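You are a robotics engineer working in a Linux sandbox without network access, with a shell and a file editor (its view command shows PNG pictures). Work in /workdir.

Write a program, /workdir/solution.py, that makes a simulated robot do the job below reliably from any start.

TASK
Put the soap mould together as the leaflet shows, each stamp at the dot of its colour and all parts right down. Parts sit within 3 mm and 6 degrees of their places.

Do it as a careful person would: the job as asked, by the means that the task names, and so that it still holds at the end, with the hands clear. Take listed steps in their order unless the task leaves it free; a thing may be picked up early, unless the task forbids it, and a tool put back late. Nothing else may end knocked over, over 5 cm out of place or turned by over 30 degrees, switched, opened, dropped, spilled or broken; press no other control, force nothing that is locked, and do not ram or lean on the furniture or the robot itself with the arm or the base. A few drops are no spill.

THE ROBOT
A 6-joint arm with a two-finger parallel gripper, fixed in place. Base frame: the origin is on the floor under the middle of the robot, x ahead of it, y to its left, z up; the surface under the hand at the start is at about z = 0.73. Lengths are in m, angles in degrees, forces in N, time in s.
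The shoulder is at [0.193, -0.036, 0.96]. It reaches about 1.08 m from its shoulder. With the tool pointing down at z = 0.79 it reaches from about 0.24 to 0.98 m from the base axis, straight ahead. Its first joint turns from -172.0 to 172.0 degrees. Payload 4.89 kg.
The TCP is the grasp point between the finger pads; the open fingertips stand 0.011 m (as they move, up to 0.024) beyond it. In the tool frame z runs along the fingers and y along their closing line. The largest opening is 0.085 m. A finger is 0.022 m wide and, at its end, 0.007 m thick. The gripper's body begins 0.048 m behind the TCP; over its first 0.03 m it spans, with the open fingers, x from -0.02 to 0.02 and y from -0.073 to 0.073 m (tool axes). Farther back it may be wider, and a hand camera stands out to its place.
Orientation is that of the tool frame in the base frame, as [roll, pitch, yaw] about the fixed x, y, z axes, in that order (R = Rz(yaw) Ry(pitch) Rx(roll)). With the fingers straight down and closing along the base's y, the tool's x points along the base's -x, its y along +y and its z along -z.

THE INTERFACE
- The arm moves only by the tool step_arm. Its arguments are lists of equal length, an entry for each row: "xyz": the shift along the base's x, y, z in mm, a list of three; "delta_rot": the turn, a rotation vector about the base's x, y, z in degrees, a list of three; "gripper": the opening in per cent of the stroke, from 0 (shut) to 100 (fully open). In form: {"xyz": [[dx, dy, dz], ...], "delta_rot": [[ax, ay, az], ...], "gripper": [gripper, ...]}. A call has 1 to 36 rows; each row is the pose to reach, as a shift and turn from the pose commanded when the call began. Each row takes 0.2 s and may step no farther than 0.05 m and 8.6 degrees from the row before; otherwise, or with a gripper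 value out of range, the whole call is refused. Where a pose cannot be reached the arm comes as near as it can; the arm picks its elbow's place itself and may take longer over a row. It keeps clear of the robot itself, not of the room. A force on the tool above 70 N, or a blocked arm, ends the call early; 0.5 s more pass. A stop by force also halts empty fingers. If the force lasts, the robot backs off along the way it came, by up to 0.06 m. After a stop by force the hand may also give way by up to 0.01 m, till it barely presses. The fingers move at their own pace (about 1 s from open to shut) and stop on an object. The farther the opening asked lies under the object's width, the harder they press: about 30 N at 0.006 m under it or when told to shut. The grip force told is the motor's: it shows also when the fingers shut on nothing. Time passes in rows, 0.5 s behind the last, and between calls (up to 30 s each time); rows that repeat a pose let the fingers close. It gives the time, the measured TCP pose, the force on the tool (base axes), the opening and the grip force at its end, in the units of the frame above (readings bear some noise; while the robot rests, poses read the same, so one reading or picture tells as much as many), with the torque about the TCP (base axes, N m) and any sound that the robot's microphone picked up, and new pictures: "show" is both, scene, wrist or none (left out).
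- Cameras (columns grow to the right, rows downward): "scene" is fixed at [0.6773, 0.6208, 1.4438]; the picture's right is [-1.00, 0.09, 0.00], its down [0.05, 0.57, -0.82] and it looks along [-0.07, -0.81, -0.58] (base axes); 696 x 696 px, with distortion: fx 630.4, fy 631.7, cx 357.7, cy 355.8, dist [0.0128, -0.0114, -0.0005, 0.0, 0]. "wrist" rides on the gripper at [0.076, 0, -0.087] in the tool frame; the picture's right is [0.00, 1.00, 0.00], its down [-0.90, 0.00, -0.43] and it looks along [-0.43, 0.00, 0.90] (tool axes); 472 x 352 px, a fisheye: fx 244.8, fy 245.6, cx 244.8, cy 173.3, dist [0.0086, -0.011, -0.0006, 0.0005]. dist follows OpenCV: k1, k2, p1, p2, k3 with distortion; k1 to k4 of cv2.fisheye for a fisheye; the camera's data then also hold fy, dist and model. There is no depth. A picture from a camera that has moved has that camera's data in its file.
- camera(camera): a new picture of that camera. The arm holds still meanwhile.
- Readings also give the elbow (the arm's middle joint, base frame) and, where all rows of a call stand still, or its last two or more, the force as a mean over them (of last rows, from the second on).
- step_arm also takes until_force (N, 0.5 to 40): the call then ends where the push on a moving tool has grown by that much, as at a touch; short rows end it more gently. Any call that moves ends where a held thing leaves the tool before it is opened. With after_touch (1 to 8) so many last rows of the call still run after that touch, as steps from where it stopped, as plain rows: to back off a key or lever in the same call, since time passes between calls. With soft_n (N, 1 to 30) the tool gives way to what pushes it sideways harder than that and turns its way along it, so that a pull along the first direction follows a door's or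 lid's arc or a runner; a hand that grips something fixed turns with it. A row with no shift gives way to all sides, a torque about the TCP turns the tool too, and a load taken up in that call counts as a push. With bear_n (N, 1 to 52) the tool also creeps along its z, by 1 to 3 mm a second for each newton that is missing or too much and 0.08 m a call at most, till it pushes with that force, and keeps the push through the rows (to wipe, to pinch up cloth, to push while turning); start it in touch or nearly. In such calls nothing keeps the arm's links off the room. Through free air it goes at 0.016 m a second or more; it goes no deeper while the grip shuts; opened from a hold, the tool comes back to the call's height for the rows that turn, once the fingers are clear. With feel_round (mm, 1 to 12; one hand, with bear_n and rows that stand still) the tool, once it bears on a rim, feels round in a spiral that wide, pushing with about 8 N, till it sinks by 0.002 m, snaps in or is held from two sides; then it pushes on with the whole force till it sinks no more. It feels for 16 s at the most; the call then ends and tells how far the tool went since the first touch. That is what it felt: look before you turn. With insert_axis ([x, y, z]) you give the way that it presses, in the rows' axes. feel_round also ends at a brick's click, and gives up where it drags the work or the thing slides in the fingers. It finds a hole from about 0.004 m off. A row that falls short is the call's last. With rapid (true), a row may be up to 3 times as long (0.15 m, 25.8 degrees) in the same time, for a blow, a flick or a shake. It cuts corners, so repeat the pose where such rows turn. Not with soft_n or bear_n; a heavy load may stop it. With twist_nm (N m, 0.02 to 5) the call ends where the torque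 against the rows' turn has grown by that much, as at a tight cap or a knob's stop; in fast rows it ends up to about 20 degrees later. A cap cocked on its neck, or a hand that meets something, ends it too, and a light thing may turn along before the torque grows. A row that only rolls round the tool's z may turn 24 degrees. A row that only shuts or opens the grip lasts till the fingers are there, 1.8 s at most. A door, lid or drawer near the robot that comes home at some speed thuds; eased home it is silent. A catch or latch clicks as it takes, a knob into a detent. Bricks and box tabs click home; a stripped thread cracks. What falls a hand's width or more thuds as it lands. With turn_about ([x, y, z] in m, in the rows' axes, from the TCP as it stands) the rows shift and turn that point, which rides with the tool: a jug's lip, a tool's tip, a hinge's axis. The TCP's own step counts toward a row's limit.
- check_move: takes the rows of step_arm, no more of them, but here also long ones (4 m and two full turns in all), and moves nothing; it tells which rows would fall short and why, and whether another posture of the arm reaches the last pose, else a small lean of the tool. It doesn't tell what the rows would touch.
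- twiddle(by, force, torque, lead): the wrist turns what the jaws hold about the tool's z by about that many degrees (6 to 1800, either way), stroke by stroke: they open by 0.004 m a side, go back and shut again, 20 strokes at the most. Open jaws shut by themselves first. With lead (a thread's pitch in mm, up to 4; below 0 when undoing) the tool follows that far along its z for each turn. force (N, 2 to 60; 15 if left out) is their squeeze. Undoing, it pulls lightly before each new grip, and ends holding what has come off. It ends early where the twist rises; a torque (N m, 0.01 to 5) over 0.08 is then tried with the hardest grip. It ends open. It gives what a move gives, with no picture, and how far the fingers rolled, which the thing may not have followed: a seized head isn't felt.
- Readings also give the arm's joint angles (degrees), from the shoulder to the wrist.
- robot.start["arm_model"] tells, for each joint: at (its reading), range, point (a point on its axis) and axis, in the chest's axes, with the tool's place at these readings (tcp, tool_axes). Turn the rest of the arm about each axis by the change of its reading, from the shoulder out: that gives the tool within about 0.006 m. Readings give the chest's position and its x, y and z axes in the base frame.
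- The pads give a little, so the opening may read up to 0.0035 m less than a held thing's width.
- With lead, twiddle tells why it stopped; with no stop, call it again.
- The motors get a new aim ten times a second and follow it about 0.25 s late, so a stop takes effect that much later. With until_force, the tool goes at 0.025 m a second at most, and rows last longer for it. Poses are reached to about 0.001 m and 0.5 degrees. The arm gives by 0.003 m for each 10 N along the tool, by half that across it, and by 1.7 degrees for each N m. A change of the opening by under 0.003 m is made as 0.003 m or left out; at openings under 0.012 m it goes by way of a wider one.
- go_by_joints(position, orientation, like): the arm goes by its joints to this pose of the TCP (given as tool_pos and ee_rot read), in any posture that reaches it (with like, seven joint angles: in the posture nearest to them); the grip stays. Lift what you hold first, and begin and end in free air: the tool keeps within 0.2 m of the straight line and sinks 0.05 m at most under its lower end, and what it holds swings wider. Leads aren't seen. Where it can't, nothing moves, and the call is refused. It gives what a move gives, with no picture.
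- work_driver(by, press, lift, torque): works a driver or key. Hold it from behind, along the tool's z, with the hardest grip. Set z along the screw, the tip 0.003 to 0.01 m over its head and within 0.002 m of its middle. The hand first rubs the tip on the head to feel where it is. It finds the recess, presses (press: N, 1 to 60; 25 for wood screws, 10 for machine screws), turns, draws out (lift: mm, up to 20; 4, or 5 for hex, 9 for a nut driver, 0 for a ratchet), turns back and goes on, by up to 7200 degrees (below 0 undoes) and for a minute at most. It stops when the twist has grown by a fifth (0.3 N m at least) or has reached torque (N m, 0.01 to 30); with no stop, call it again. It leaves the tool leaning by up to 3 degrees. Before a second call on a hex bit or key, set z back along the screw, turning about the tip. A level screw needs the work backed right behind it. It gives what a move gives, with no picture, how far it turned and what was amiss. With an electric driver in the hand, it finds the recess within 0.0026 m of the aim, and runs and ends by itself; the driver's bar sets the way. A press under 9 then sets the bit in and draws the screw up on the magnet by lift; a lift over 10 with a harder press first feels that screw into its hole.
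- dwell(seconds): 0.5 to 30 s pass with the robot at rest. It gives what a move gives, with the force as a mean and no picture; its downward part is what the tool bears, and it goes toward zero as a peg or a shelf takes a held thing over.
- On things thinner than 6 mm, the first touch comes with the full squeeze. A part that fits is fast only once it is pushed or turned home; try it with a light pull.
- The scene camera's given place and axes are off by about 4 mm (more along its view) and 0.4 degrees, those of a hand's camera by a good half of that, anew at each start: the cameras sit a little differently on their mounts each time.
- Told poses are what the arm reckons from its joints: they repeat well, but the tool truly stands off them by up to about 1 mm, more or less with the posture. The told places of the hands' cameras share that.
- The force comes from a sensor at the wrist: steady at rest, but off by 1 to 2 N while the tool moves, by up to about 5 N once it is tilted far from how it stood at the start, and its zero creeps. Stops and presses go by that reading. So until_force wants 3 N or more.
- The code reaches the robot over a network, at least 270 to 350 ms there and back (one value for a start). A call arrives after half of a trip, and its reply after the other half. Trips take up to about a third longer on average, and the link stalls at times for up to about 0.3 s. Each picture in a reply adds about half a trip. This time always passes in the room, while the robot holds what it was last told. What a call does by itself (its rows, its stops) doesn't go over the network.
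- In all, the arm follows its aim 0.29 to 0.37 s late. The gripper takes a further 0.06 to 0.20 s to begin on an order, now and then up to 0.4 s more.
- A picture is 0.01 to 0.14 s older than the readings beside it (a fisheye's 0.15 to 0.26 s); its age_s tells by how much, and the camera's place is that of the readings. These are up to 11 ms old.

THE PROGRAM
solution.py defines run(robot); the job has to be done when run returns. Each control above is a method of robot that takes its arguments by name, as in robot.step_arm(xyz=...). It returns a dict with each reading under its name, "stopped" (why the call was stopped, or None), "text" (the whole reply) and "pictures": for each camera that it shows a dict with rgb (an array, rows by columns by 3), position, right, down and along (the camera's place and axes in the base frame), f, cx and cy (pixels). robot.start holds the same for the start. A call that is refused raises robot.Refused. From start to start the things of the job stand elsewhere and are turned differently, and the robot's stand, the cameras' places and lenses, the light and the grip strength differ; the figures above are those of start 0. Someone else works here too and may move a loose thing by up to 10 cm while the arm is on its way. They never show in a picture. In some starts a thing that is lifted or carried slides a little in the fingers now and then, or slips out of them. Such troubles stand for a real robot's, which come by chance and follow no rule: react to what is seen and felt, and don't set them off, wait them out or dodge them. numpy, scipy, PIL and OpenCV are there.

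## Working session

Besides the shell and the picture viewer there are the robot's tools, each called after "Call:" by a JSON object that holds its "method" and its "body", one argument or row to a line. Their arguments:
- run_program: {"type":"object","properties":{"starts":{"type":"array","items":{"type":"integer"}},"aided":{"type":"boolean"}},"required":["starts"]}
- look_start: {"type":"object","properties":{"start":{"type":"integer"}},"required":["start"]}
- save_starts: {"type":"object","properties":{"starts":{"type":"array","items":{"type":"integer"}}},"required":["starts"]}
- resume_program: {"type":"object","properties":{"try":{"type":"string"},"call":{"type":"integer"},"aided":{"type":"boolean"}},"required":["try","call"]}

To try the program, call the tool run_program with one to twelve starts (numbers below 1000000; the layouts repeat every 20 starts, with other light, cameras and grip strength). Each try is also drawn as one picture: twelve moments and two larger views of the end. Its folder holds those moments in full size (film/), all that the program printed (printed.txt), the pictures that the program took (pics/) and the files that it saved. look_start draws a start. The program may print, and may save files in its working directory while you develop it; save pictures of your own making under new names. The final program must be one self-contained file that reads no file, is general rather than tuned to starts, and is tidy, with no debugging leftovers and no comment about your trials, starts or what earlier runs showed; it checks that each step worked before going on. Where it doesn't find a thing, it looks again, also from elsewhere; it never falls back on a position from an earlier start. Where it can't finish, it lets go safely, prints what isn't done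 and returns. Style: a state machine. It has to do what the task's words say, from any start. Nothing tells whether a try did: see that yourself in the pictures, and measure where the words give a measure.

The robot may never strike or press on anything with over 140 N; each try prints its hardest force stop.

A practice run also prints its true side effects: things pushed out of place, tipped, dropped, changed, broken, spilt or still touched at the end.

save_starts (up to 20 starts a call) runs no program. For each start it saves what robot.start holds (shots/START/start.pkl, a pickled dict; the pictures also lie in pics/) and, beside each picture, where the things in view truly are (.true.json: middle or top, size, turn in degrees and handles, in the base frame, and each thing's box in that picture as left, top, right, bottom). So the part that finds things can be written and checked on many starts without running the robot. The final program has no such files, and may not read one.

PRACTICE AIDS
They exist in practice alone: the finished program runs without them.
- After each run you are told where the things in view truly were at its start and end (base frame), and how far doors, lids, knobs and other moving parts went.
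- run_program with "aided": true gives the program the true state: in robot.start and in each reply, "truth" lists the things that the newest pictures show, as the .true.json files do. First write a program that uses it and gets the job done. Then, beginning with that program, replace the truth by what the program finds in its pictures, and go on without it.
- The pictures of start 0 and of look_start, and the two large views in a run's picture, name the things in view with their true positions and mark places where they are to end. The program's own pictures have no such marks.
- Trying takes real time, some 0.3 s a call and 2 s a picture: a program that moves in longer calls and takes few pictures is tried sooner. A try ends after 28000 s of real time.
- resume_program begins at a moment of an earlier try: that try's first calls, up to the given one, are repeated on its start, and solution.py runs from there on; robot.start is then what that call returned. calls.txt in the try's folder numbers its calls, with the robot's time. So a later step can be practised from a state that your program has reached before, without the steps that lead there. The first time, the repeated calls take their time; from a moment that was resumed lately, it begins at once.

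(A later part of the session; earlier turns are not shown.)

```bash
cd /workdir; cat dev/logs.py dev/restore.py dev/fake.py dev/mklay.py dev/st.sh dev/exp.sh; ls runs | tail -50; ls fake
```

```text
exec(open('/workdir/dev/lib.py').read())
BYNAME={k.name:s for s,k in KINDS.items()}
def read(run):
    f=open(f'/workdir/{run}/log.pkl','rb') if run.startswith('fake') else open(glob.glob(f'/workdir/runs/{run}*/log.pkl')[0] if not os.path.exists(f'/workdir/runs/{run}/log.pkl') else f'/workdir/runs/{run}/log.pkl','rb'); L=[]
    while True:
        try: L.append(pickle.load(f))
        except Exception: break
    return L   # L[0]=start, L[n]=call n
def things_of(snap): return [Thing(BYNAME[n],c,P.copy()) for n,c,P,_ in snap['things']]
def camera_of(snap):
    c=Camera(); c.mount=snap['mount']; c.balance(snap['grey']); return c
def view_of(L,n,cam=None):
    name,k,o,snap=L[n]; p=dict(o['pictures']['wrist']); p['rgb']=cv2.imdecode(p['rgb'],1)
    return View(p,snap['tool'],snap['opening'],cam or camera_of(snap))
def pics(L,a=1,b=None): return [n for n in range(a,b or len(L)) if L[n][0]=='camera']
def draw(things,v,sc=2,im=None,col=(0,255,255)):
    if im is None: im=cv2.resize(v.rgb,None,fx=sc,fy=sc,interpolation=cv2.INTER_CUBIC)
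    for t in things:
        e=t.shape.edges(apply(inverse(t.pose),v.pose[:3,3])); P=apply(t.pose,e[0])
        if not len(P): continue
        P=P[v.shows(apply(t.pose,e[0]+.3*e[2]),[o for o in things if o is not t])]
        for p in v.pixels(apply(inverse(v.pose),P)):
            q=np.round((p+.5)*sc-.5).astype(int); im[q[1],q[0]]=col
    return im
def scene(L,n):
    snap=L[n][3]; T=things_of(snap)
    if snap.get('held') is not None:
        for t,r in zip(T,snap['things']):
            if r[3]: t.pose=snap['tool']@snap['held']
    return T
def show(L,ns,cols=2,sc=1.5,over=True,nxt=1,crop=None):
    ims=[]
    for n in ns:
        v=view_of(L,n); m=min(n+nxt,len(L)-2); T=things_of(L[m][3]); snap=L[m][3]
        if snap.get('held') is not None:
            for t,r in zip(T,snap['things']):
                if r[3]: t.pose=L[n][3]['tool']@snap['held']
        im=draw(T if over else [],v,sc)
        if crop: im=im[int(crop[1]*sc):int(crop[3]*sc),int(crop[0]*sc):int(crop[2]*sc)]
        ims.append(np.ascontiguousarray(im))
    mont(ims,cols,labels=ns)
def resid(thing,v,others,sc=3,reach=1.5,im=None):
    """green: borne out; red: not"""
    if im is None: im=cv2.resize(v.rgb,None,fx=sc,fy=sc,interpolation=cv2.INTER_CUBIC)
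    m=v.match(thing,reach,others); P,off,w,ln=m.points,m.offsets,m.weights,m.lengths
    for p,o,ww,l in zip(v.pixels(apply(inverse(v.pose),P)),off,w,ln):
        q=np.round((p+.5)*sc-.5).astype(int); good=min(3*ww,1)*np.exp(-(o/.9)**2)
        cv2.circle(im,tuple(map(int,q)),1,(0,255,0) if good>.5 else (255,0,0) if ww>.15 else (0,0,255),-1)
    return im
def around(im,v,thing,sc,pad=12):
    p=v.pixels(apply(inverse(v.pose)@thing.pose,thing.shape.skin)); a=np.maximum(p.min(0)-pad,0)*sc; b=(p.max(0)+pad)*sc
    return np.ascontiguousarray(im[int(a[1]):int(b[1]),int(a[0]):int(b[0])])
def tool_of(o): return pose(np.array(o['tool_pos'])*1000,Rotation.from_euler('xyz',o['ee_rot'],degrees=True).as_matrix())
def aims(L):
    """(n, aim before, rows, tool after) per step call; aim is rebuilt as the program does"""
    aim=tool_of(L[0]); out=[]
    for n in range(1,len(L)-1):
        name,k,o,s=L[n]
        if name!='step_arm': continue
        if s.get('aim') is not None: aim=s['aim']
        rows=[pose(aim[:3,3]+d,Rotation.from_rotvec(r,degrees=True).as_matrix()@aim[:3,:3]) for d,r in zip(k['xyz'],k['delta_rot'])]; T=tool_of(o)
        out.append((n,aim,rows,T)); d,a=gap_between(T,rows[-1]); aim=T if o['stopped'] or d>8 or a>4 else rows[-1]
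    return out
TN={'stamp':'soap stamp','long wall':'long mould','short wall':'short mould','divider':'divider','yoke':'yoke','pin':'pin','mould bed':'bed'}
def truth_of(L,n,thing):
    c=[t for t in L[n][2].get('truth',[]) if TN[KINDS[thing.shape].name] in t['name']]
    if not c: return None
    return min(c,key=lambda t:np.linalg.norm(np.array(t['centre'])*1000-thing.centre))
def part_at(L,n,nxt=1):
    snap=L[min(n+nxt,len(L)-2)][3]
    for t,r in zip(things_of(snap),snap['things']):
        if r[3]:
            if snap['held'] is not None and L[n][3]['held'] is not None: t.pose=L[n][3]['tool']@snap['held']
            return t
def story(L,a,b,text=False):
    for n in range(a,b):
        name,k,o,snap=L[n]
        if name=='camera':
            p=part_at(L,n); t=p and truth_of(L,n,p)
            if t: print(n,snap['state'][:4],'pic est',p.centre.round(1),'tilt',round(np.degrees(np.arccos(p.pose[2,2])),1),'yaw',round(heading(p.pose)),'| true-est',(np.array(t['centre'])*1000-p.centre).round(1),'tilt',t['tilt'],'yaw',t['yaw'])
        elif snap['state'] not in('survey',):
            opts={x:y for x,y in k.items() if x not in('xyz','delta_rot','gripper')}
            print(n,snap['state'][:4],len(k['xyz']),np.round(k['xyz'][-1],1),opts or '','->',(np.array(o['tool_pos'])*1000-snap['tool'][:3,3]).round(1),'F',o['ft_force'],'op',round(o['opening']*1000,1),(o['stopped'] or '')[:(300 if text else 25)], *([l for l in o['text'].splitlines() if not any(l.startswith(x) for x in ('clock','tool_pos','ee_rot','ft_force','moment','opening','gripper_f','joint','elbow','chest','stopped'))] if text else []))


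import pickle, time, traceback
DEBUG = True
np.set_printoptions(suppress=True, precision=2, linewidth=170)
BYNAME = {k.name: s for s, k in KINDS.items()}
def read_log(run):
    f = open(f'/workdir/runs/{run}/log.pkl', 'rb'); L = []
    while True:
        try: L.append(pickle.load(f))
        except Exception: return L
def restore(robot, run, call):
    L = read_log(run); snap = L[call + 1][3]
    class R:
        start = L[0]; Refused = robot.Refused
        def step_arm(s, **k): s.last = robot.step_arm(**k); return s.last
        def camera(s, **k): s.pic = robot.camera(**k); return s.pic
    job = Job(R()); job.arm._read([c for c in L[1:call + 1] if c[0] == 'step_arm'][-1][2])
    job.arm.jaws = [c for c in L[1:call + 1] if c[0] == 'step_arm'][-1][1]['gripper'][-1] * .85
    job.camera.mount = snap['mount']; job.camera.balance(snap['grey'])
    job.table = Table.__new__(Table); job.table.__dict__ = pickle.load(open(f'/workdir/runs/{run}/table.pkl', 'rb')); job.frame = job.table.frame
    T = [Thing(BYNAME[n], c, P) for n, c, P, _ in snap['things']]; job.bed = T[0]
    k = min(i for i, t in enumerate(T) if t.colour == 'board')
    job.boards = [t for t in T if t.colour == 'board']; job.loose = [t for t in T[k:] if t.colour != 'board']
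    last = [t for t in L[-2][3]['things'] if t[0] == 'stamp']
    B = L[-2][3]['things'][0][2]
    job.seats = leaflet([t[1] for t in sorted(last, key=lambda t: (inverse(B) @ t[2])[0, 3])])
    for t in T[1:k]: min((s for s in job.seats if t.is_a(s.shape, s.colour)), key=lambda s: s.misfit(t, job.bed)[0]).part = t
    job.part = next((t for t, r in zip(T, snap['things']) if r[3]), None)
    if snap['held'] is not None: job.held = job.part.at(snap['held'])
    return job
"""Kinematic stand-in for the robot (dev only): python3 dev/fake.py LAYOUT [drop=N] [move=N] [stop=state]"""
import sys,os,pickle,time
opt=dict(a.split('=') for a in sys.argv[2:]); L=int(sys.argv[1])
os.makedirs(f'/workdir/fake/{L}',exist_ok=True); os.chdir(f'/workdir/fake/{L}')
import glob
for f in sorted(glob.glob('/workdir/src/*.py'))+['/workdir/dev/hook.py']: exec(compile(open(f).read(),f,'exec'))
STOP=opt.get('stop','')
RGB=dict(bed=(140,100,75),wood=(170,125,80),board=(165,175,148),yellow=(235,200,70),green=(70,130,85),purple=(150,110,190),pink=(245,160,178),white=(215,208,192),red=(170,55,48))
BYNAME={k.name:s for s,k in KINDS.items()}
class Fake:
    class Refused(Exception): pass
    def __init__(s):
        s.start=pickle.load(open(f'/workdir/shots/{L}/start.pkl','rb')); s.a=Arm(s); s.tool=s.a.tool.copy(); s.op=85.; s.clock=0; s.held=None; s.lifts=0; s.rng=np.random.default_rng(int(opt.get('seed',1)))
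        p=s.p=s.start['pictures']['wrist']; v=View(p,s.tool,85,Camera()); s.eye=inverse(s.tool)@v.pose
        u=(np.indices((472,352)).T-v.middle)/v.focus; d=np.linalg.norm(u,axis=-1); th=d.copy()
        for _ in range(5): th=d/np.polyval(v.bend,th**2)
        s.rays=np.dstack([unit(u)*np.sin(th)[...,None],np.cos(th)]); s.v=v
        s.things=[Thing(BYNAME[n],c,P) for n,c,P,_ in pickle.load(open('/workdir/dev/layouts.pkl','rb'))[L]]; s.frame=s.things[0].pose.copy()
    def camera(s,camera):
        C=s.tool@s.eye; R=s.rays@C[:3,:3].T; o=C[:3,3]; t=(730-o[2])/np.minimum(R[...,2],-1e-3); q=apply(inverse(s.frame),o+R*t[...,None])
        im=np.where(((abs(q[...,0])<600)&(q[...,1]>-250)&(q[...,1]<260))[...,None],(125.,128,128),(215,205,188)); depth=t
        for th in s.things+[Thing(Shape(finger_boxes(s.op)[:4]),'k',s.tool)]:
            m=np.zeros(t.shape,'u1'); s.v.told=C; s.v.paint(m,th); rr,cc=np.nonzero(cv2.dilate(m,disc(4)))
            if not len(rr): continue
            e=apply(inverse(th.pose),o); d=R[rr,cc]@th.pose[:3,:3]; d[abs(d)<1e-9]=1e-9
            for k,b in enumerate(th.shape.solids if th.shape is PIN else th.shape.boxes):
                lo,hi=(b[0]-e)/d,(b[1]-e)/d; n=np.minimum(lo,hi); a=n.max(1); z=np.maximum(lo,hi).min(1); ax=n.argmax(1); N=np.eye(3)[ax]
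                if th.shape is PIN:
                    A=(d[:,:2]**2).sum(1); B=d[:,:2]@e[:2]; D=B*B-A*(e[:2]@e[:2]-b[1,0]**2); sq=np.sqrt(abs(D)); t0=(-B-sq)/A
                    a=np.maximum(t0,n[:,2]); z=np.where(D>0,np.minimum((sq-B)/A,np.maximum(lo,hi)[:,2]),-1); N=np.where((t0>n[:,2])[:,None],(.7,.7,0),(0,0,1))
                ok=(a<z)&(a>0)&(a<depth[rr,cc]); P=e+d[ok]*a[ok,None]; col=np.tile(np.float32((200,205,215) if th.shape is PIN and k==0 else RGB.get(th.colour,(25,25,25))),(ok.sum(),1))
                if th.shape is BED:
                    for x,c in zip(POCKETS,STAMP_COLOURS): col[np.hypot(P[:,0]-x,P[:,1]+55)<7]=RGB[c]
                    col[np.hypot(abs(P[:,0])-124,abs(P[:,1])-36)<3.5]*=.3; col[P[:,2]<17.1]*=.8
                if th.shape is LONG_WALL: col[np.hypot(abs(P[:,0])-124,P[:,1])<3.5]*=.3; col[(abs(P[:,2]-2.7)<.4)]*=.6
                Nw=abs(N[ok]@th.pose[:3,:3].T); im[rr[ok],cc[ok]]=col*(Nw@(.5,.62,1)/Nw.sum(1))[:,None]; depth[rr[ok],cc[ok]]=a[ok]
        im=cv2.GaussianBlur(im,(0,0),.8)+s.rng.normal(0,1,im.shape); s.clock+=.35
        return dict(pictures=dict(wrist=dict(s.p,rgb=im.clip(0,255).astype('u1'),position=o/1000,right=C[:3,0],down=C[:3,1],along=C[:3,2])))
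    def rest(s,th,rot):
        oth=[t for t in s.things if t is not th]
        for k in range(300):
            c=th.centre+s.rng.normal(0,10+k/3,3); P=shift(*c)@turn('z',s.rng.uniform(0,360))@rot@shift(*-th.shape.centre); P=moved(P,UP*(860-lowest(P[None],th.shape.solids)[0]))
            while (g:=support_gap(th.at(P),oth))>.05: P=moved(P,-UP*g)
            z=lowest(P[None],th.shape.solids)[0]; q=apply(inverse(s.frame),c)
            if z<730.5 and abs(q[0])<560 and abs(q[1])<200: break
        th.pose=P
    def step_arm(s,xyz,delta_rot,gripper,until_force=None,**k):
        until_force=until_force or k.get('bear_n'); T0=s.tool.copy(); stopped=None; assert 1<=len(xyz)<=36
        for d,r,g in zip(xyz,delta_rot,gripper):
            T=pose(T0[:3,3]+d,Rotation.from_rotvec(r,degrees=True).as_matrix()@T0[:3,:3]); ds,an=gap_between(T,s.tool)
            assert ds<=50 and an<=8.6,(ds,an)
            if not s.a.model.reaches(T): print('FAKE unreachable',T[:3,3])
            s.clock+=max(.2,ds/25 if until_force else 0)
            oth=[t for t in s.things if not(s.held and t is s.held[0])]
            for t in straight(s.tool,T,.5 if until_force else 10):
                if s.held and s.held[0].shape is PIN:
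                    if (t@s.held[1])[2,3]<738.3 and t[2,3]<s.tool[2,3] and (t@s.held[1])[2,2]>.9: stopped='force'; break
                elif s.held:
                    gp=[support_gap(s.held[0].at(x@s.held[1]),oth) for x in (t,s.tool)]
                    if gp[0]<min(gp[1]-.01,-.4): stopped='force'; break
                if not s.held and Space(None,None,oth).gaps(t[None],hand_boxes(s.op))[0]<-1 and t[2,3]<s.tool[2,3]: stopped='force'; print('FAKE hand touch'); break
                s.tool=t
                if s.held: s.held[0].pose=t@s.held[1]
            w=g*.85
            if s.held and w>s.op: s.held=None
            if not s.held and w<s.op:
                for th in oth:
                    P=apply(inverse(s.tool)@th.pose,np.vstack([th.shape.surface(th.shape.solids,0,2)[0]])); P=P[(abs(P[:,0])<11)&(P[:,2]<tip_reach(w+8))&(P[:,2]>-20)&(abs(P[:,1])<s.op/2)]
                    if len(P) and np.ptp(P[:,1])>w: s.op=16.8 if th.shape is PIN else np.ptp(P[:,1]); s.held=(th,inverse(s.tool)@th.pose); s.lifts+=1; s.t0=s.clock
            if not s.held: s.op=w
            if s.held and str(s.lifts) in opt.get('drop','').split(',') and s.clock>s.t0+5:
                th=s.held[0]; s.held=None; s.op=w; stopped='dropped'; R=[ON_Y] if th.shape is PIN else [ON_X] if th.shape is DIVIDER else [STAND,FLIPPED,ON_Y if th.shape is LONG_WALL else ON_X][:2 if th.shape is STAMP else 3]
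                s.rest(th,R[s.rng.integers(len(R))]); print('FAKE drop',th.centre,th.pose[2,:3])
            if stopped: break
        s.clock+=.8
        return dict(stopped=stopped,clock=s.clock,tool_pos=s.tool[:3,3]/1000,ee_rot=Rotation.from_matrix(s.tool[:3,:3]).as_euler('xyz',degrees=True),ft_force=[0,0,0],moment=[0,0,0],opening=s.op/1000,gripper_force=0)
run(Fake())
exec(open('/workdir/dev/logs.py').read())
lay=pickle.load(open('/workdir/dev/layouts.pkl','rb')) if os.path.exists('/workdir/dev/layouts.pkl') else {}
for d in sorted(glob.glob('/workdir/runs/%s_start*'%sys.argv[1])):
    L=read(os.path.basename(d)); s=int(d.split('start')[1])%20
    snap=next((r[3] for r in L[1:] if len(r[3]['things'])>=19),None)
    if snap: lay[s]=snap['things']; print(s,len(snap['things']),end='; ')
pickle.dump(lay,open('/workdir/dev/layouts.pkl','wb'))
#!/bin/bash
# compact view of a log: states on one line per part.  st.sh RUN [width] [grep]
grep -v '^    [a-z]' runs/$1/log.txt | sed -E 's/(\.[0-9][0-9])[0-9]+/\1/g; s/-0\. /0 /g; s/-0\.\]/0]/g; s/ 0\.\]/ 0]/g; s/\. / /g; s/\b0\./\./g; s/stopped in row ([0-9]+):.*/row\1/' | awk '/^ > /{ if($2=="choose"){printf "\n"}; printf "[%s %s]", substr($2,1,4), $4; if($2=="inspect"){printf "%s %s",$11,substr($12,1,1)}; next} {sub(/^ +/,""); gsub(/ +/," "); printf " %s", $0}' | sed 's/\[ /[/g; s/ \]/]/g' | grep -E "${3:-.}" | cut -c1-${2:-900}; echo
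#!/bin/bash
cat /workdir/src/*.py /workdir/dev/restore.py /workdir/dev/$1 > /workdir/solution.py; python3 -m py_compile /workdir/solution.py
002_start2
003_start2
004_start0
005_start12
005_start13
005_start15
005_start17
005_start18
005_start3
005_start6
005_start9
006_start0
007_start0
008_start0
008_start1
009_start0
010_start0
011_start0
011_start2
012_start0
012_start1
012_start4
012_start5
013_start0
014_start20
014_start21
014_start22
014_start23
014_start24
014_start25
014_start26
014_start27
014_start28
014_start29
0
1
```

```bash
cd /workdir; ls runs/014_start28 runs/014_start28/pics | head -30; ls runs/014_start28/pics | wc -l; du -sh runs/014_start28; head -c 1500 runs/014_start28/calls.txt; ls -la dev/*.pkl
```

```text
runs/014_start28:
calls.txt
film.png
log.txt
printed.txt
solution.py
table.pkl
0
5.1M	runs/014_start28
1 2.9 s step_arm
2 3.2 s camera
3 10.2 s step_arm
4 10.5 s camera
5 15.5 s step_arm
6 15.9 s camera
7 23.3 s step_arm
8 23.7 s camera
9 29.1 s step_arm
10 29.4 s camera
11 32.2 s step_arm
12 32.6 s camera
13 35.0 s step_arm
14 35.3 s camera
15 38.1 s step_arm
16 38.5 s camera
17 40.7 s step_arm
18 41.0 s camera
19 44.0 s step_arm
20 44.4 s camera
21 48.0 s step_arm
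22 48.3 s camera
23 50.9 s step_arm
24 51.3 s camera
25 54.1 s step_arm
26 54.4 s camera
27 57.0 s step_arm
28 57.4 s camera
29 60.4 s step_arm
30 60.7 s camera
31 63.3 s step_arm
32 63.7 s camera
33 82.4 s step_arm
34 82.7 s camera
35 87.2 s step_arm
36 87.5 s camera
37 89.3 s step_arm
38 91.2 s step_arm
39 96.4 s step_arm
40 98.4 s step_arm
41 98.7 s camera
42 102.5 s step_arm
43 102.8 s camera
44 105.9 s step_arm
45 107.7 s step_arm
46 109.3 s step_arm
47 109.7 s camera
48 113.1 s step_arm
49 115.5 s step_arm
50 115.8 s camera
51 118.1 s step_arm
52 118.4 s camera
53 120.1 s step_arm
54 121.5 s step_arm
55 124.3 s step_arm
56 124.7 s camera
57 133.2 s step_arm
58 134.7 s step_arm
59 135.1 s camera
60 143.5 s step_arm
61 145.3 s step_arm
62 145.6 s camera
63 154.1 s step_arm
64 155.7 s step_arm
65 156.0 s camera
66 157.9 s step_arm
67 159.7 s step_arm
68 160.0 s camera
69 161.7 s step_arm
70 163.7 s step_arm
71 165.2 s step_arm
72 165.5 s camera
73 170.4 s step_arm
74 170.8 s camera
75 174.9 s step_arm
76 175.3 s camera
77 177.1 s step_arm
78 178.9 s step_arm
79 184.2 s step_arm
80 186.2 s step_arm
81 186.5 s cam-rw-r--r-- 1 agent agent 476523 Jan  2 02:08 dev/colours.pkl
-rw-r--r-- 1 agent agent   7175 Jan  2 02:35 dev/layouts.pkl
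-rw-r--r-- 1 agent agent   1418 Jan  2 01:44 dev/mounts.pklls: cannot access 'runs/014_start28/pics': No such file or directory
ls: cannot access 'runs/014_start28/pics': No such file or directory
```

```bash
cd /workdir; dev/st.sh 014_start20 700 | head -40
```

```text
[find 0] bed .91[cali 2] cal [.73 .62 .7] 1.0 [1.5 -.97 .17] [109 118 115.][surv 8] bed .71 [-.1 .6 -.1] found 2 17
[choo 32] costs [2.3 3.2 2.5 3.7][insp 32]purple s inspect .78 [205 -550 748.] [0 0 1.] plan 2.3 seat lean [0 0][pick 36] grip 54.0 54.0 [-.4 -.4 .2 -.3 .1 -.3][lift 43][carr 45] held 1.01 [-.6 1.7 -1.7][line 48] held 1.01 [.3 -.3 -.6] bed .86 [.6 -.3 .1] held 1.03 [.7 -1.1 1.4] bed .83 [-.2 -.1 0][inse 52] held 1.1 [-.9 1.1 -.7] bed .82 [-.1 .1 0] in -.2 [1.1 0 .3][veri 57] bed .77 [.2 -.2 0] verify .73 sits [.34 -.18 .53]
[choo 62] costs [7 2.5 3.7][insp 62]yellow s inspect .8 [296 -458 749.] [0 0 1.] plan 2.4 seat lean [0 0][pick 66] grip 54.0 54.0 [0 .3 .5 -.1 .1 -.3][lift 74][carr 76] held 1.09 [-.1 .5 0][line 79] held 1.1 [.1 0 -.8] bed .79 [-.4 -.4 0] held 1.1 [.1 -.1 .1] bed .76 [0 -.2 0][inse 83] held 1.09 [0 -.1 .2] bed .78 [.4 0 0] in .3 [-.1 0 0][veri 88] bed .79 [-.5 .2 -.1] verify .94 sits [.48 -.16 .17]
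[choo 93] costs [7 6.9][insp 93]pink s inspect .84 [148 -457 748.] [0 0 1.] plan 2.5 seat lean [0 0][pick 97] grip 54.0 54.0 [.6 .2 -.2 -.3 -.1 -.1][lift 104][carr 106] held 1.05 [0 .1 -.1][line 109] held .77 [-3.7 2.5 6.9] bed .78 [0 -.2 .2] held .79 [0 .1 .5] bed .8 [-.1 -.1 -.1][inse 113] held .78 [0 .1 .2] bed .79 [-.1 0 0] in 5.4 [.1 .6 0] held .79 [0 -.1 -.1] bed .79 [-.1 -.2 .1] in 2.2 [-2.4 -.1 -.2] held .79 [0 -.3 0] bed .72 [2 -.2 -.1] in 1.4 [-2 .5 -.2] held .79 [-.6 .1 1.6] bed .71 [2.1 -.1 -.1] in 1.7 [-2.6 .3 .2][veri 127] bed .81 [.2 0 -.1] verify .9 sits [.77 .18 .05]
[choo 132] costs [7.][insp 132]green s inspect .84 [286 -339 746.] [-.17 .42 .89] plan 5.8 seat lean [27 0][pick 136] grip 54.0 54.0 [-.4 -.2 0 -.6 .7 .1][lift 144][carr 146] held 1.04 [-.1 .1 -.3][line 149] held .82 [.1 .2 .3] bed .82 [.3 .7 .1] held .94 [.3 -.3 -1] bed .81 [-.2 0 0][inse 153] held 1.02 [0 0 -.4] bed .81 [.3 .1 0] in 3.2 [.1 0 .1] held 1.02 [-.1 .1 -.1] bed .8 [-.1 -.3 0] in .8 [0 -.2 -.2][veri 161] bed .86 [.2 0 0] verify .86 sits [.16 -1.12 .3]
[choo 166] costs [.5 1.1][insp 166]long w inspect .87 [746 -67 764.] [0 0 1.] plan .5 seat lean [0 0][pick 170] grip 16.0 16.0 [-.4 .1 -.5 .2 0 .2][lift 176][carr 178] held 1.0 [.3 .8 1][line 181] held 1.02 [-.1 -.5 -.4] bed .88 [-.5 0 .1] held 1.05 [.1 .1 .2] bed .88 [.3 0 0][inse 185] held 1.06 [0 -.3 .3] bed .88 [0 -.1 0] in 2.0 [-.5 .2 -.1] held 1.06 [-.1 -.1 1.2] bed .88 [-.1 .2 0] in 1.8 [-.8 -.1 .1] held 1.04 [0 -.1 .9] bed .85 [0 .2 0] in 2.3 [-1 .2 -.1] held 1.05 [.1 -.2 1.2] bed .88 [.1 -.2 0] in 1.9 [-.9 .1 0][veri 199] bed .83 [-.1 -.3 -.1] verify .67 sits [.47 .27 .04]
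[choo 204] costs [1.1][insp 204]long w inspect .7 [860 -7 760.] [-.06 .08 1] plan 1.1 seat lean [19 15.][pick 208] grip 16.0 16.0 [-.3 -.6 -.2 0 0 .1][lift 216] lift: the long wall slipped out of the fingers[reco 219][surv 219] bed .8 [-.2 .7 0] found 2 17
[choo 244] costs [14.2][insp 244]long w POOR .26 inspect .28 [894 -4 750.] [0 .08 -1] inspect: the long wall is not where it was[reco 252][surv 252] bed .74 [.1 .1 .1] found 2 17
[choo 276] costs [13.7][insp 276]long w inspect .7 [903 10 738.] [0 1 0] plan 14.1 TABLE lean [30 60.][pick 280] grip 45.0 44.8 [-.6 -.6 .2 -.3 .2 0][lift 288][carr 290] held 1.02 [0 .1 0][set_ 294] held .98 [0 0 0] down -.3[insp 299]long w inspect .83 [771 175 867.] [1 0 0] plan 5.6 seat lean [60 30.][pick 304] grip 16.0 16.0 [-.4 .4 .8 .5 -.2 .3][lift 310][carr 312] held .98 [-.6 .6 .5][line 315] held .98 [-1.2 2.8 0] bed .74 [-.3 -.5 -.1] held .98 [.1 -.4 -.1] bed .8 [.1 .3 .1][inse 319] held .86 [3.4 2 1.2] bed .8 [-.1 -.3 0] in 2.5 [-5.6 -.5 -.3] held 1.0 [-2.9 -1.7 -.4] bed .81 [-.2 .2 0] in -.3 [-.3 -.5 -.1][veri 327] bed .82 [-.1 0 0] verify .91 sits [.52 -.22 .05]
[choo 332] costs [2.2 2.2 2.2 2.2][insp 332]pin  inspect .63 [322 -662 777.] [0 0 1.] plan 2.3 seat lean [0 0][pick 336] grip 16.8 16.8 [-.9 .4 -.1 .2 0 -.2][lift 342][carr 344] HELD .67 [0 0 -.2][line 346] held .86 [.2 -.3 -.3] bed .74 [.2 -.7 0] held .85 [.2 -.1 .1] bed .71 [-.5 -.3 .2][inse 350] in -.8 [-.5 -.6 -.1][veri 355] bed .74 [.4 .6 -.2] verify .7 sits [.4 -1.36 0]
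[choo 359] costs [2.2 2.2 2.2][insp 359]pin  inspect .63 [436 -547 778.] [0 0 1.] plan 2.2 seat lean [0 0][pick 363] grip 16.8 16.8 [-.1 0 -.5 0 .1 .3][lift 370][carr 372] held .97 [-.2 .1 -.5][line 374] held .87 [-.6 .9 .8] bed .82 [0 .5 0] held .9 [-.5 .7 -.6] bed .79 [-.2 .4 0][inse 378] in -2.5 [-.3 .3 0][veri 383] bed .78 [.2 -.2 -.1] verify .69 sits [1.04 -1.71 0]
[choo 387] costs [2.2 2.2][insp 387]pin  inspect .69 [398 -585 778.] [0 0 1.] plan 2.3 seat lean [0 0][pick 391] grip 16.8 16.8 [-.3 -.4 -.4 .1 0 -.4][lift 397][carr 399] held .88 [.1 -.1 -.3][line 401] held .87 [.3 -.3 0] bed .85 [.5 -.8 .1] held .87 [.2 -.2 .4] bed .77 [-.5 -.4 0][inse 405] in .2 [0 -.2 .2][veri 410] bed .79 [.6 .1 -.1] verify .73 sits [.56 -.27 0]
[choo 414] costs [2.2][insp 414]pin  inspect .65 [359 -623 778.] [0 0 1.] plan 2.4 seat lean [0 0][pick 418] grip 16.8 16.8 [.1 .4 .9 .5 .1 -.1][lift 424][carr 426] held 1.01 [.1 0 0][line 428] held .96 [.8 -1 -.4] bed .75 [-.3 .9 0] held .9 [.5 -.7 .1] bed .77 [.2 0 0][inse 432] in 1.1 [.2 .3 -.1][veri 437] bed .77 [0 -.2 .1] verify .7 sits [.86 -1.06 0]
[choo 441] costs [.3 4.1][insp 441]short w inspect .83 [675 -116 762.] [0 0 1.] plan .3 seat lean [0 0][pick 445] grip 12.0 12.0 [.2 .3 -.1 .2 -.2 .1][lift 452][carr 454] held .95 [.3 -.5 -.4][line 456] held .85 [.4 3.1 -.7] bed .78 [-.5 -.5 -.2] held .97 [-.4 1.6 .5] bed .75 [0 .2 0][inse 460] in .8 [-.2 -.7 .1][veri 465] bed .76 [-.2 -.1 .1] verify .9 sits [1.23 .17 .02]
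[choo 470] costs [4.1][insp 470]short w inspect .84 [732 -341 750.] [0 0 1.] plan 4.1 TABLE lean [15 15.][pick 474] grip 12.0 12.0 [0 -.1 .1 0 .2 -.1][lift 482][carr 484] held 1.06 [-.3 -.2 1.3][set_ 487] held 1.07 [.1 .5 -1.5] down -.0[insp 492]short w inspect .85 [769 176 750.] [0 0 1.] plan .1 seat lean [0 0][pick 498] grip 12.0 12.0 [.6 -.2 -.1 .2 -.1 .2][lift 505][carr 507] held .84 [-.1 -.1 -.5][line 509] held .91 [0 .1 .2] bed .83 [.3 .6 .1] held .87 [0 -.1 -.2] bed .77 [.2 -.1 0][inse 513] in .8 [-.3 -.6 .4][veri 518] bed .78 [-.3 .2 -.1] verify .89 sits [1 .01 .28]
[choo 523] costs [.1 .1 .1][insp 523]divider  inspect .84 [368 -502 770.] [0 0 1.] plan .1 seat lean [0 0][pick 527] grip 4.0 4.0 [.6 .3 -.9 .1 0 -.1][lift 534][carr 536] held .96 [.6 -.9 .4][line 538] held .97 [0 .1 -.1] bed .8 [0 -.7 0] held .93 [-.4 .9 .1] bed .78 [-.1 0 0][inse 542] in .1 [.1 .3 0][veri 547] bed .75 [-.1 0 0] verify .7 sits [.09 -.28 .36]
[choo 552] costs [.1 .1][insp 552]divider  inspect .86 [322 -548 770.] [0 0 1.] plan .1 seat lean [0 0][pick 556] grip 4.0 4.0 [.6 .9 -.3 .2 0 -.2][lift 563][carr 565] held .89 [.5 -.7 .5][line 567] held .95 [-.3 .7 .1] bed .78 [.3 0 0] held .97 [-.1 .2 0] bed .75 [-.1 .4 0][inse 571] in -.1 [.4 -.6 -.1][veri 576] bed .7 [.1 -.2 0] verify .66 sits [.64 .39 .25]
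[choo 581] costs [.2][insp 581]divider  inspect .84 [276 -594 770.] [0 0 1.] plan .2 seat lean [0 0][pick 585] grip 4.0 4.0 [-.3 .2 .4 0 -.3 .1][lift 592][carr 594] held .83 [.2 -.2 .2][line 596] held 1.02 [0 0 0] bed .77 [.2 .2 0] held 1.01 [-.1 .2 0] bed .72 [-.4 -.2 0][inse 600] in -.3 [-.3 .4 -.3][veri 605] bed .72 [-.2 .2 0] verify .81 sits [.58 .19 .09]
[choo 610] costs [2 2.8][insp 610]yoke  inspect .59 [823 -217 752.] [-.04 -.13 .99] plan 1.9 seat lean [8 0][pick 614] grip 12.0 12.0 [.2 .1 -.2 .6 .2 -.4][lift 621][carr 623] held .88 [-.3 .6 .2][line 625] held .77 [-.5 .5 1] bed .79 [-.3 .2 -.1] held .86 [0 3.2 -1.7] bed .73 [0 .2 .1][inse 629] in -3.7 [-.3 .3 0][veri 633] bed .77 [.2 -.2 0] verify .79 sits [.24 -1.59 .06]
[choo 637] costs [2.8][insp 637]yoke  inspect .54 [506 -147 745.] [0 0 1.] plan 2.8 seat lean [0 0][pick 641] grip 12.0 12.0 [0 -.1 .5 -.1 -.2 -.3][lift 649][carr 651] held .84 [.3 -.9 -.3][line 653] held .9 [-1 -.5 -.8] bed .74 [0 -1 0] held .95 [1.5 -.9 .3] bed .69 [-.2 .4 0][inse 657] in 2.7 [.6 .4 .1][veri 661] bed .75 [.2 .1 .1] verify .79 sits [1.2 -2.49 .01]
[choo 665][fina 665] bed .69 [.1 .2 0] seat purple stamp None .62 seat pink stamp None .65 seat short wall None .34 seat divider None .39 seat divider None .36 The mould is put together. end calls 674 pics 231 t 1467 cpu 110 loose 0 setbacks 2 MB 235
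```

```bash
cd /workdir; for s in 21 23 27 29; do echo "== $s"; dev/st.sh 014_start$s 420 'pin' | head -5; done; echo == 25; dev/st.sh 014_start25 800 'pin' | head -9
```

```text
== 21
[choo 32] costs [2.4 2.3 2.2 2.1][insp 32]pink s inspect .9 [373 -409 737.] [0 0 1.] plan 2.1 seat lean [0 0][pick 36] grip 42.0 42.1 [-.7 .2 -.4 -.2 -.1 .3][lift 44][carr 46] held 1.08 [.1 0 0][line 49] HELD .94 [-.3 .9 -.4] bed .77 [.2 -.6 .1] HELD .95 [0 0 .4] bed .72 [-.3 .2 0][inse 53] held 1.04 [.5 .7 3.3] bed .73 [0 .1 0] in .4 [-.3 1.4 -.2][veri 58] bed .81 [.2 -.1 0] verify .88 sits [.2 -.11 .24]
[choo 270] costs [2.3 2.3 2.3 2.2][insp 270]pin  inspect .67 [479 -709 778.] [0 0 1.] plan 2.1 seat lean [0 0][pick 274] pick: the pin is not where it was[reco 279][surv 280] bed .74 [-.3 -.2 .1] found 2 17
[choo 305] costs [2.4 2.3 2.4 2.1][insp 305]pin  inspect .67 [479 -708 778.] [0 0 1.] plan 2.3 seat lean [0 0][pick 309] grip 16.8 16.7 [.2 .2 .8 0 .1 -.1][lift 315][carr 317] held .81 [0 .2 -.3][line 319] held .9 [-.1 .1 .1] bed .77 [-.2 -.3 0] held .92 [0 0 -.1] bed .76 [0 .1 0][inse 323] in -1.3 [.3 .5 .1][veri 328] bed .77 [.3 0 0] verify .75 sits [.21 .16 .25]
[choo 332] costs [2.3 2.3 2.3][insp 332]pin  inspect .73 [521 -676 779.] [0 0 1.] plan 2.4 seat lean [0 0][pick 336] grip 16.8 16.7 [-.2 .7 -.2 -.1 -.3 .2][lift 343][carr 345] held .93 [-.1 .2 .2][line 347] held .86 [.1 .8 -.4] bed .77 [.2 .9 .1] held .8 [-.2 .2 .2] bed .79 [-.2 -.2 0][inse 351] in -.3 [0 -.3 -.1][veri 356] bed .79 [-.1 0 .1] verify .73 sits [.98 .02 0]
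[choo 360] costs [2.3 2.3][insp 360]pin  inspect .67 [607 -610 778.] [0 0 1.] plan 2.1 seat lean [0 0][pick 364] grip 16.8 16.7 [.3 .2 .1 0 .2 0][lift 370][carr 372] held 1.0 [-.1 .2 .1][line 374] held .9 [-.2 .3 .3] bed .77 [-.3 -.7 -.1] held .89 [-.1 .1 .1] bed .8 [-.3 -.1 .1][inse 378] in -1.0 [.1 -.1 .2][veri 383] bed .78 [.1 0 -.1] verify .76 sits [.22 -.49 0]
== 23
[choo 103] costs [2.6 2.3][insp 103]pink s inspect .78 [392 -438 749.] [0 0 1.] plan 2.3 seat lean [0 0][pick 107] grip 54.0 54.1 [-.1 -.7 -.2 -.3 .1 .1][lift 116][carr 118] held .91 [-.2 .4 .1][line 121] HELD .82 [-.3 .5 -.8] bed .85 [0 .5 -.1] HELD .87 [.2 -.4 .4] bed .83 [-.1 .1 0][inse 125] held .97 [.4 -.8 .9] bed .84 [0 0 0] in 1.2 [-.5 .3 0][veri 130] bed .85 [.3 .1 0] verify .79 sits [.28 -.48 .06]
[choo 287] costs [2.3 2.3 2.3 2.3][insp 287]pin  inspect .7 [533 -662 779.] [0 0 1.] plan 2.2 seat lean [0 0][pick 291] grip 16.8 16.8 [-.6 -.3 1.2 -.3 0 -.2][lift 298][carr 300] held .94 [.1 -.2 -.1][line 302] held .74 [.7 -.7 .7] bed .86 [.8 -.1 0] held .79 [-.1 0 -.3] bed .82 [0 -.2 0][inse 306] in .1 [.3 .1 0][veri 311] bed .77 [-.4 -.1 .1] verify .79 sits [.58 -.54 0]
[choo 315] costs [2.3 2.3 2.3][insp 315]pin  inspect .77 [605 -591 780.] [-.01 .24 .97] plan 2.5 seat lean [14 0][pick 319] grip 16.8 18.2 [-.9 0 .9 .3 .3 .2][lift 325][carr 327] held .77 [.5 2.8 -.4][line 329] held .87 [0 -.1 .1] bed .68 [.1 -1.3 -.2] held .9 [0 0 -.2] bed .65 [0 .3 .2][inse 333] held .85 [0 -.1 .1] bed .65 [-.2 .6 .1] in 53.7 [-.3 -.3 -.1] held .71 [.3 -.5 .2] bed .62 [-.1 -.2 -.1] in 54.2 [0 -.9 0
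[choo 386] costs [2.3 2.3][insp 386]pin  inspect .66 [571 -624 779.] [0 0 1.] plan 2.1 seat lean [0 0][pick 390] pick: the pin is not where it was[reco 395][surv 396] bed .71 [-.2 .4 0] found 2 17
[choo 421] costs [2.2 2.3][insp 421]pin  inspect .63 [647 -548 779.] [0 0 1.] plan 2.3 seat lean [0 0][pick 425] grip 16.8 16.8 [0 .2 0 0 .1 -.1][lift 431][carr 433] held .84 [.1 0 .2][line 435] held .88 [-.2 .3 0] bed .8 [.2 .6 -.1] held .78 [.1 -.1 .2] bed .77 [-.1 -.1 0][inse 439] in -.2 [-.2 .3 -.1][veri 444] bed .77 [-.2 -.3 0] verify .82 sits [.74 -.25 0]
== 27
[choo 189] costs [7.2][insp 189]pink s inspect .82 [263 -397 746.] [-.51 -.12 .85] plan 7.2 TABLE lean [17 15.][pick 193] grip 54.0 54.1 [.2 .5 .6 -.1 -1 -.1][lift 200][carr 202] held 1.07 [-.3 .1 .5][set_ 205] held 1.07 [-1.2 2.4 -2.1] down -.3[insp 210]pink s inspect .96 [443 -223 737.] [0 0 1.] plan 2.2 seat lean [0 0][pick 216] grip 54.0 54.1 [-.4 -.2 .2 .2 -.1 -.1][lift 223][carr 225] held .99 [.5 -1.5 2.4][line
[choo 317] costs [-93.8][insp 317]pink s bed .77 [-.2 .1 0] inspect .92 [578 -324 754.] [0 0 1.] sits [.69 .36 .08]
[choo 383] costs [2.2 2.3 2.3 2.2][insp 383]pin  inspect .68 [427 -627 778.] [0 0 1.] plan 2.1 seat lean [0 0][pick 387] pick: the pin is not where it was[reco 392][surv 393] bed .72 [-.2 -.3 .2] found 2 17
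[choo 418] costs [2.2 2.3 2.3 2.3][insp 418]pin  inspect .73 [541 -514 779.] [-.01 .09 1] plan 2.4 seat lean [5 0][pick 422] grip 16.8 16.8 [-.3 .6 0 -.3 -.2 -.3][lift 428][carr 430] held .97 [0 0 -.3][line 432] held .72 [.1 -.1 0] bed .84 [-.3 -.9 -.1] held .82 [.1 0 .4] bed .83 [-.1 0 0][inse 436] in -1.1 [0 -1.1 -.3][veri 441] bed .78 [.4 -.1 0] verify .52 sits [.16 .86 0]
[choo 445] costs [2.3 2.3 2.2][insp 445]pin  inspect .67 [427 -626 778.] [0 0 1.] plan 2.4 seat lean [0 0][pick 449] grip 16.8 16.8 [-.4 .3 .9 -.4 -.1 -.3][lift 457][carr 459] held .98 [-.1 .1 .2][line 461] held .88 [0 -.1 -.1] bed .75 [.7 .3 0] held .9 [0 -.1 .4] bed .78 [-.5 0 0][inse 465] in -1.9 [.8 -.1 -.1][veri 470] bed .74 [.3 .3 .1] verify .69 sits [.81 -.77 0]
== 29
[choo 280] costs [5.9][insp 280]pink s inspect .52 [316 -555 753.] [.22 .05 .97] plan 5.9 TABLE lean [13 0][pick 284] pick: the pink stamp is not where it was[reco 290][surv 291] bed .79 [-.3 0 -.1] found 2 17
[choo 316] costs [2.8][insp 316]pink s inspect .57 [315 -555 752.] [.22 0 .97] plan 5.9 TABLE lean [13 0][pick 320] grip 54.0 54.0 [-3.4 .1 3.2 .1 12.7 0][lift 328][carr 330] held 1.04 [-.1 .4 0][line 333] held 1.05 [.4 -.8 .4] bed .76 [-.7 -.3 -.1] held 1.0 [.2 -.2 .4] bed .74 [.2 -.2 0][inse 337] held .98 [-.3 .2 -.3] bed .7 [-.2 0 0] in 1.3 [-.1 0 0] held .96 [0 0 0] bed .73 [.2 -.1 0] in .9 [-.1 -.3 -.1][veri 345
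[choo 417] costs [2.3 2.2 2.2 2.2][insp 417]pin  inspect .7 [536 -659 778.] [0 0 1.] plan 2.4 seat lean [0 0][pick 421] grip 16.8 16.8 [-.3 -.4 .1 .3 .2 0][lift 427][carr 429] held .89 [-.1 0 .2][line 431] held .89 [0 0 0] bed .78 [0 -.6 -.1] held .86 [.1 -.1 .2] bed .76 [-.2 .1 0][inse 435] in -.4 [-.1 .2 0][veri 440] bed .74 [0 .3 -.1] verify .73 sits [.28 -.8 0]
[choo 444] costs [2.3 2.2 2.2][insp 444]pin  inspect .65 [574 -621 778.] [0 0 1.] plan 2.1 seat lean [0 0][pick 448] pick: the pin is not where it was[reco 453][surv 454] bed .77 [.3 0 .2] found 2 17
[choo 479] costs [2.2 2.2 2.3][insp 479]pin  inspect .66 [613 -583 778.] [0 0 1.] plan 2.3 seat lean [0 0][pick 483] grip 16.8 16.8 [.2 0 1 -.1 -.1 0][lift 489][carr 491] held .85 [0 -.1 .3][line 493] held .82 [-.1 .1 .1] bed .78 [.4 -.1 0] held .88 [0 -.1 .3] bed .77 [0 -.2 0][inse 497] in -1.4 [0 .1 .3][veri 502] bed .77 [-.1 -.1 -.1] verify .79 sits [.33 .15 .19]
== 25
[choo 32] costs [2.4 2.2 3.3 2.2][insp 32]pink s inspect .56 [353 -548 751.] [0 -.16 .99] plan 2.4 seat lean [9 0][pick 36] grip 54.0 53.9 [-.3 .9 .2 0 -.2 -.2][lift 43][carr 45] held 1.07 [-.2 .3 1.2][line 48] held 1.06 [.3 -.3 -.1] bed .86 [-.4 -.4 0] held .87 [.1 -.1 .1] bed .85 [.2 0 0][inse 52] held .95 [-.1 .4 -.7] bed .83 [-.1 .1 0] in .9 [-.2 .7 -.2][veri 57] bed .83 [0 -.1 0] verify .78 sits [.61 .36 .04]
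[choo 235] costs [2.3 2.2 2.2 2.2][insp 235]pin  inspect .72 [570 -696 779.] [-.01 .24 .97] plan 2.5 seat lean [14 0][pick 239] grip 16.8 18.0 [-.4 .2 .3 .7 .2 0][lift 245][carr 247] held .86 [1.9 1.2 .3][line 249] HELD .7 [0 0 -.7] bed .74 [.2 -.3 .1] held .72 [.2 -.2 -.2] bed .75 [.2 .3 0][inse 253] HELD .68 [-.2 .2 1.9] bed .75 [0 -.3 0] in 52.6 [-2 .1 -.3] held .73 [0 0 .3] bed .73 [.2 .2 0] in 29.9 [-1.5 -1.1 .2] held .74 [-.2 .4 .2] bed .71 [.4 .3 .2] in 7.3 [.1 .4 -.5] in 4.2 [.7 .2 .2][veri 266] bed .76 [-.3 -.1 0] verify .53 sits [4.13 .15 0] verify: the pin may not sit right[insp 270]pin  bed .78 [-.1 .2 0] inspect .32 [757 -341 797.] [0 .99 .1] plan 9.6 seat lean [54 30.][pick 274] pick: the pin is not where it was[reco 279][surv 280] bed .74 [-.1 -.2 -.1] found 2 17
[choo 305] costs [3.8 -91.4 2.3 2.4][insp 305]pin  bed .77 [.2 -.1 0] POOR .3 inspect .61 [784 -329 783.] [-.14 .52 .84] plan 4.1 seat lean [19 15.][pick 313] grip 16.8 16.7 [.3 -.2 0 0 -1.4 -.2][lift 319][carr 321] held .83 [-.3 .4 -.7][line 323] held .85 [-.3 .3 -.2] bed .78 [-.5 .5 .1] held .85 [.3 -.3 .2] bed .79 [-.2 0 -.1][inse 327] in -.9 [1.2 -.9 -.1][veri 332] bed .78 [.1 -.3 0] verify .84 sits [.72 -1.2 0]
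[choo 336] costs [4.3 2.2 2.2][insp 336]pin  inspect .6 [562 -752 778.] [0 .22 .98] plan 2.4 seat lean [12 0][pick 340] grip 16.8 18.0 [-.3 .3 .3 .1 -.4 -.1][lift 346][carr 348] held .77 [-.2 1.4 .8][line 350] held .83 [.1 -.2 -.5] bed .79 [.8 -.5 -.1] held .88 [-.2 .2 -.5] bed .78 [-.3 .2 0][inse 354] held .85 [.2 -.3 .9] bed .76 [0 -.3 0] in 52.8 [-1.6 .7 -.3] in -1.6 [.3 -.5 0][veri 362] bed .72 [-.2 0 0] verify .82 sits [.6 .24 0]
[choo 366] costs [4.3 2.2][insp 366]pin  POOR .0 inspect .0 [511 -755 785.] [0 .68 .74] inspect: the pin is not where it was[reco 374][surv 374] bed .73 [.1 .6 .2] found 2 16
[choo 398] costs [3.6][insp 398]pin  inspect .54 [527 -789 778.] [0 0 1.] plan 4.1 seat lean [15 15.][pick 402] grip 16.8 16.7 [.3 .5 -.3 .6 .8 -.5][lift 408][carr 410] held 1.04 [0 0 -.3][line 412] held .97 [.1 -.2 -.4] bed .85 [-.5 0 -.1] held .97 [.3 -.6 -.6] bed .83 [.3 -.2 0][inse 416] held .99 [.1 -.1 .7] bed .8 [-.4 -.1 0] in 54.4 [.9 1.1 -.1] in -.0 [-.9 0 .1][veri 424] bed .84 [0 .1 0] verify .67 sits [.47 -.12 0]
[choo 428] choose: no pin is in sight[reco 428][surv 428] bed .79 [.2 .1 0] found 2 16
[choo 452] choose: no pin is in sight[reco 452][surv 452] bed .79 [.1 -.1 0] found 2 16
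[choo 476] choose: no pin is in sight[reco 476][surv 476] bed .77 [0 -.1 0] found 2 16
```

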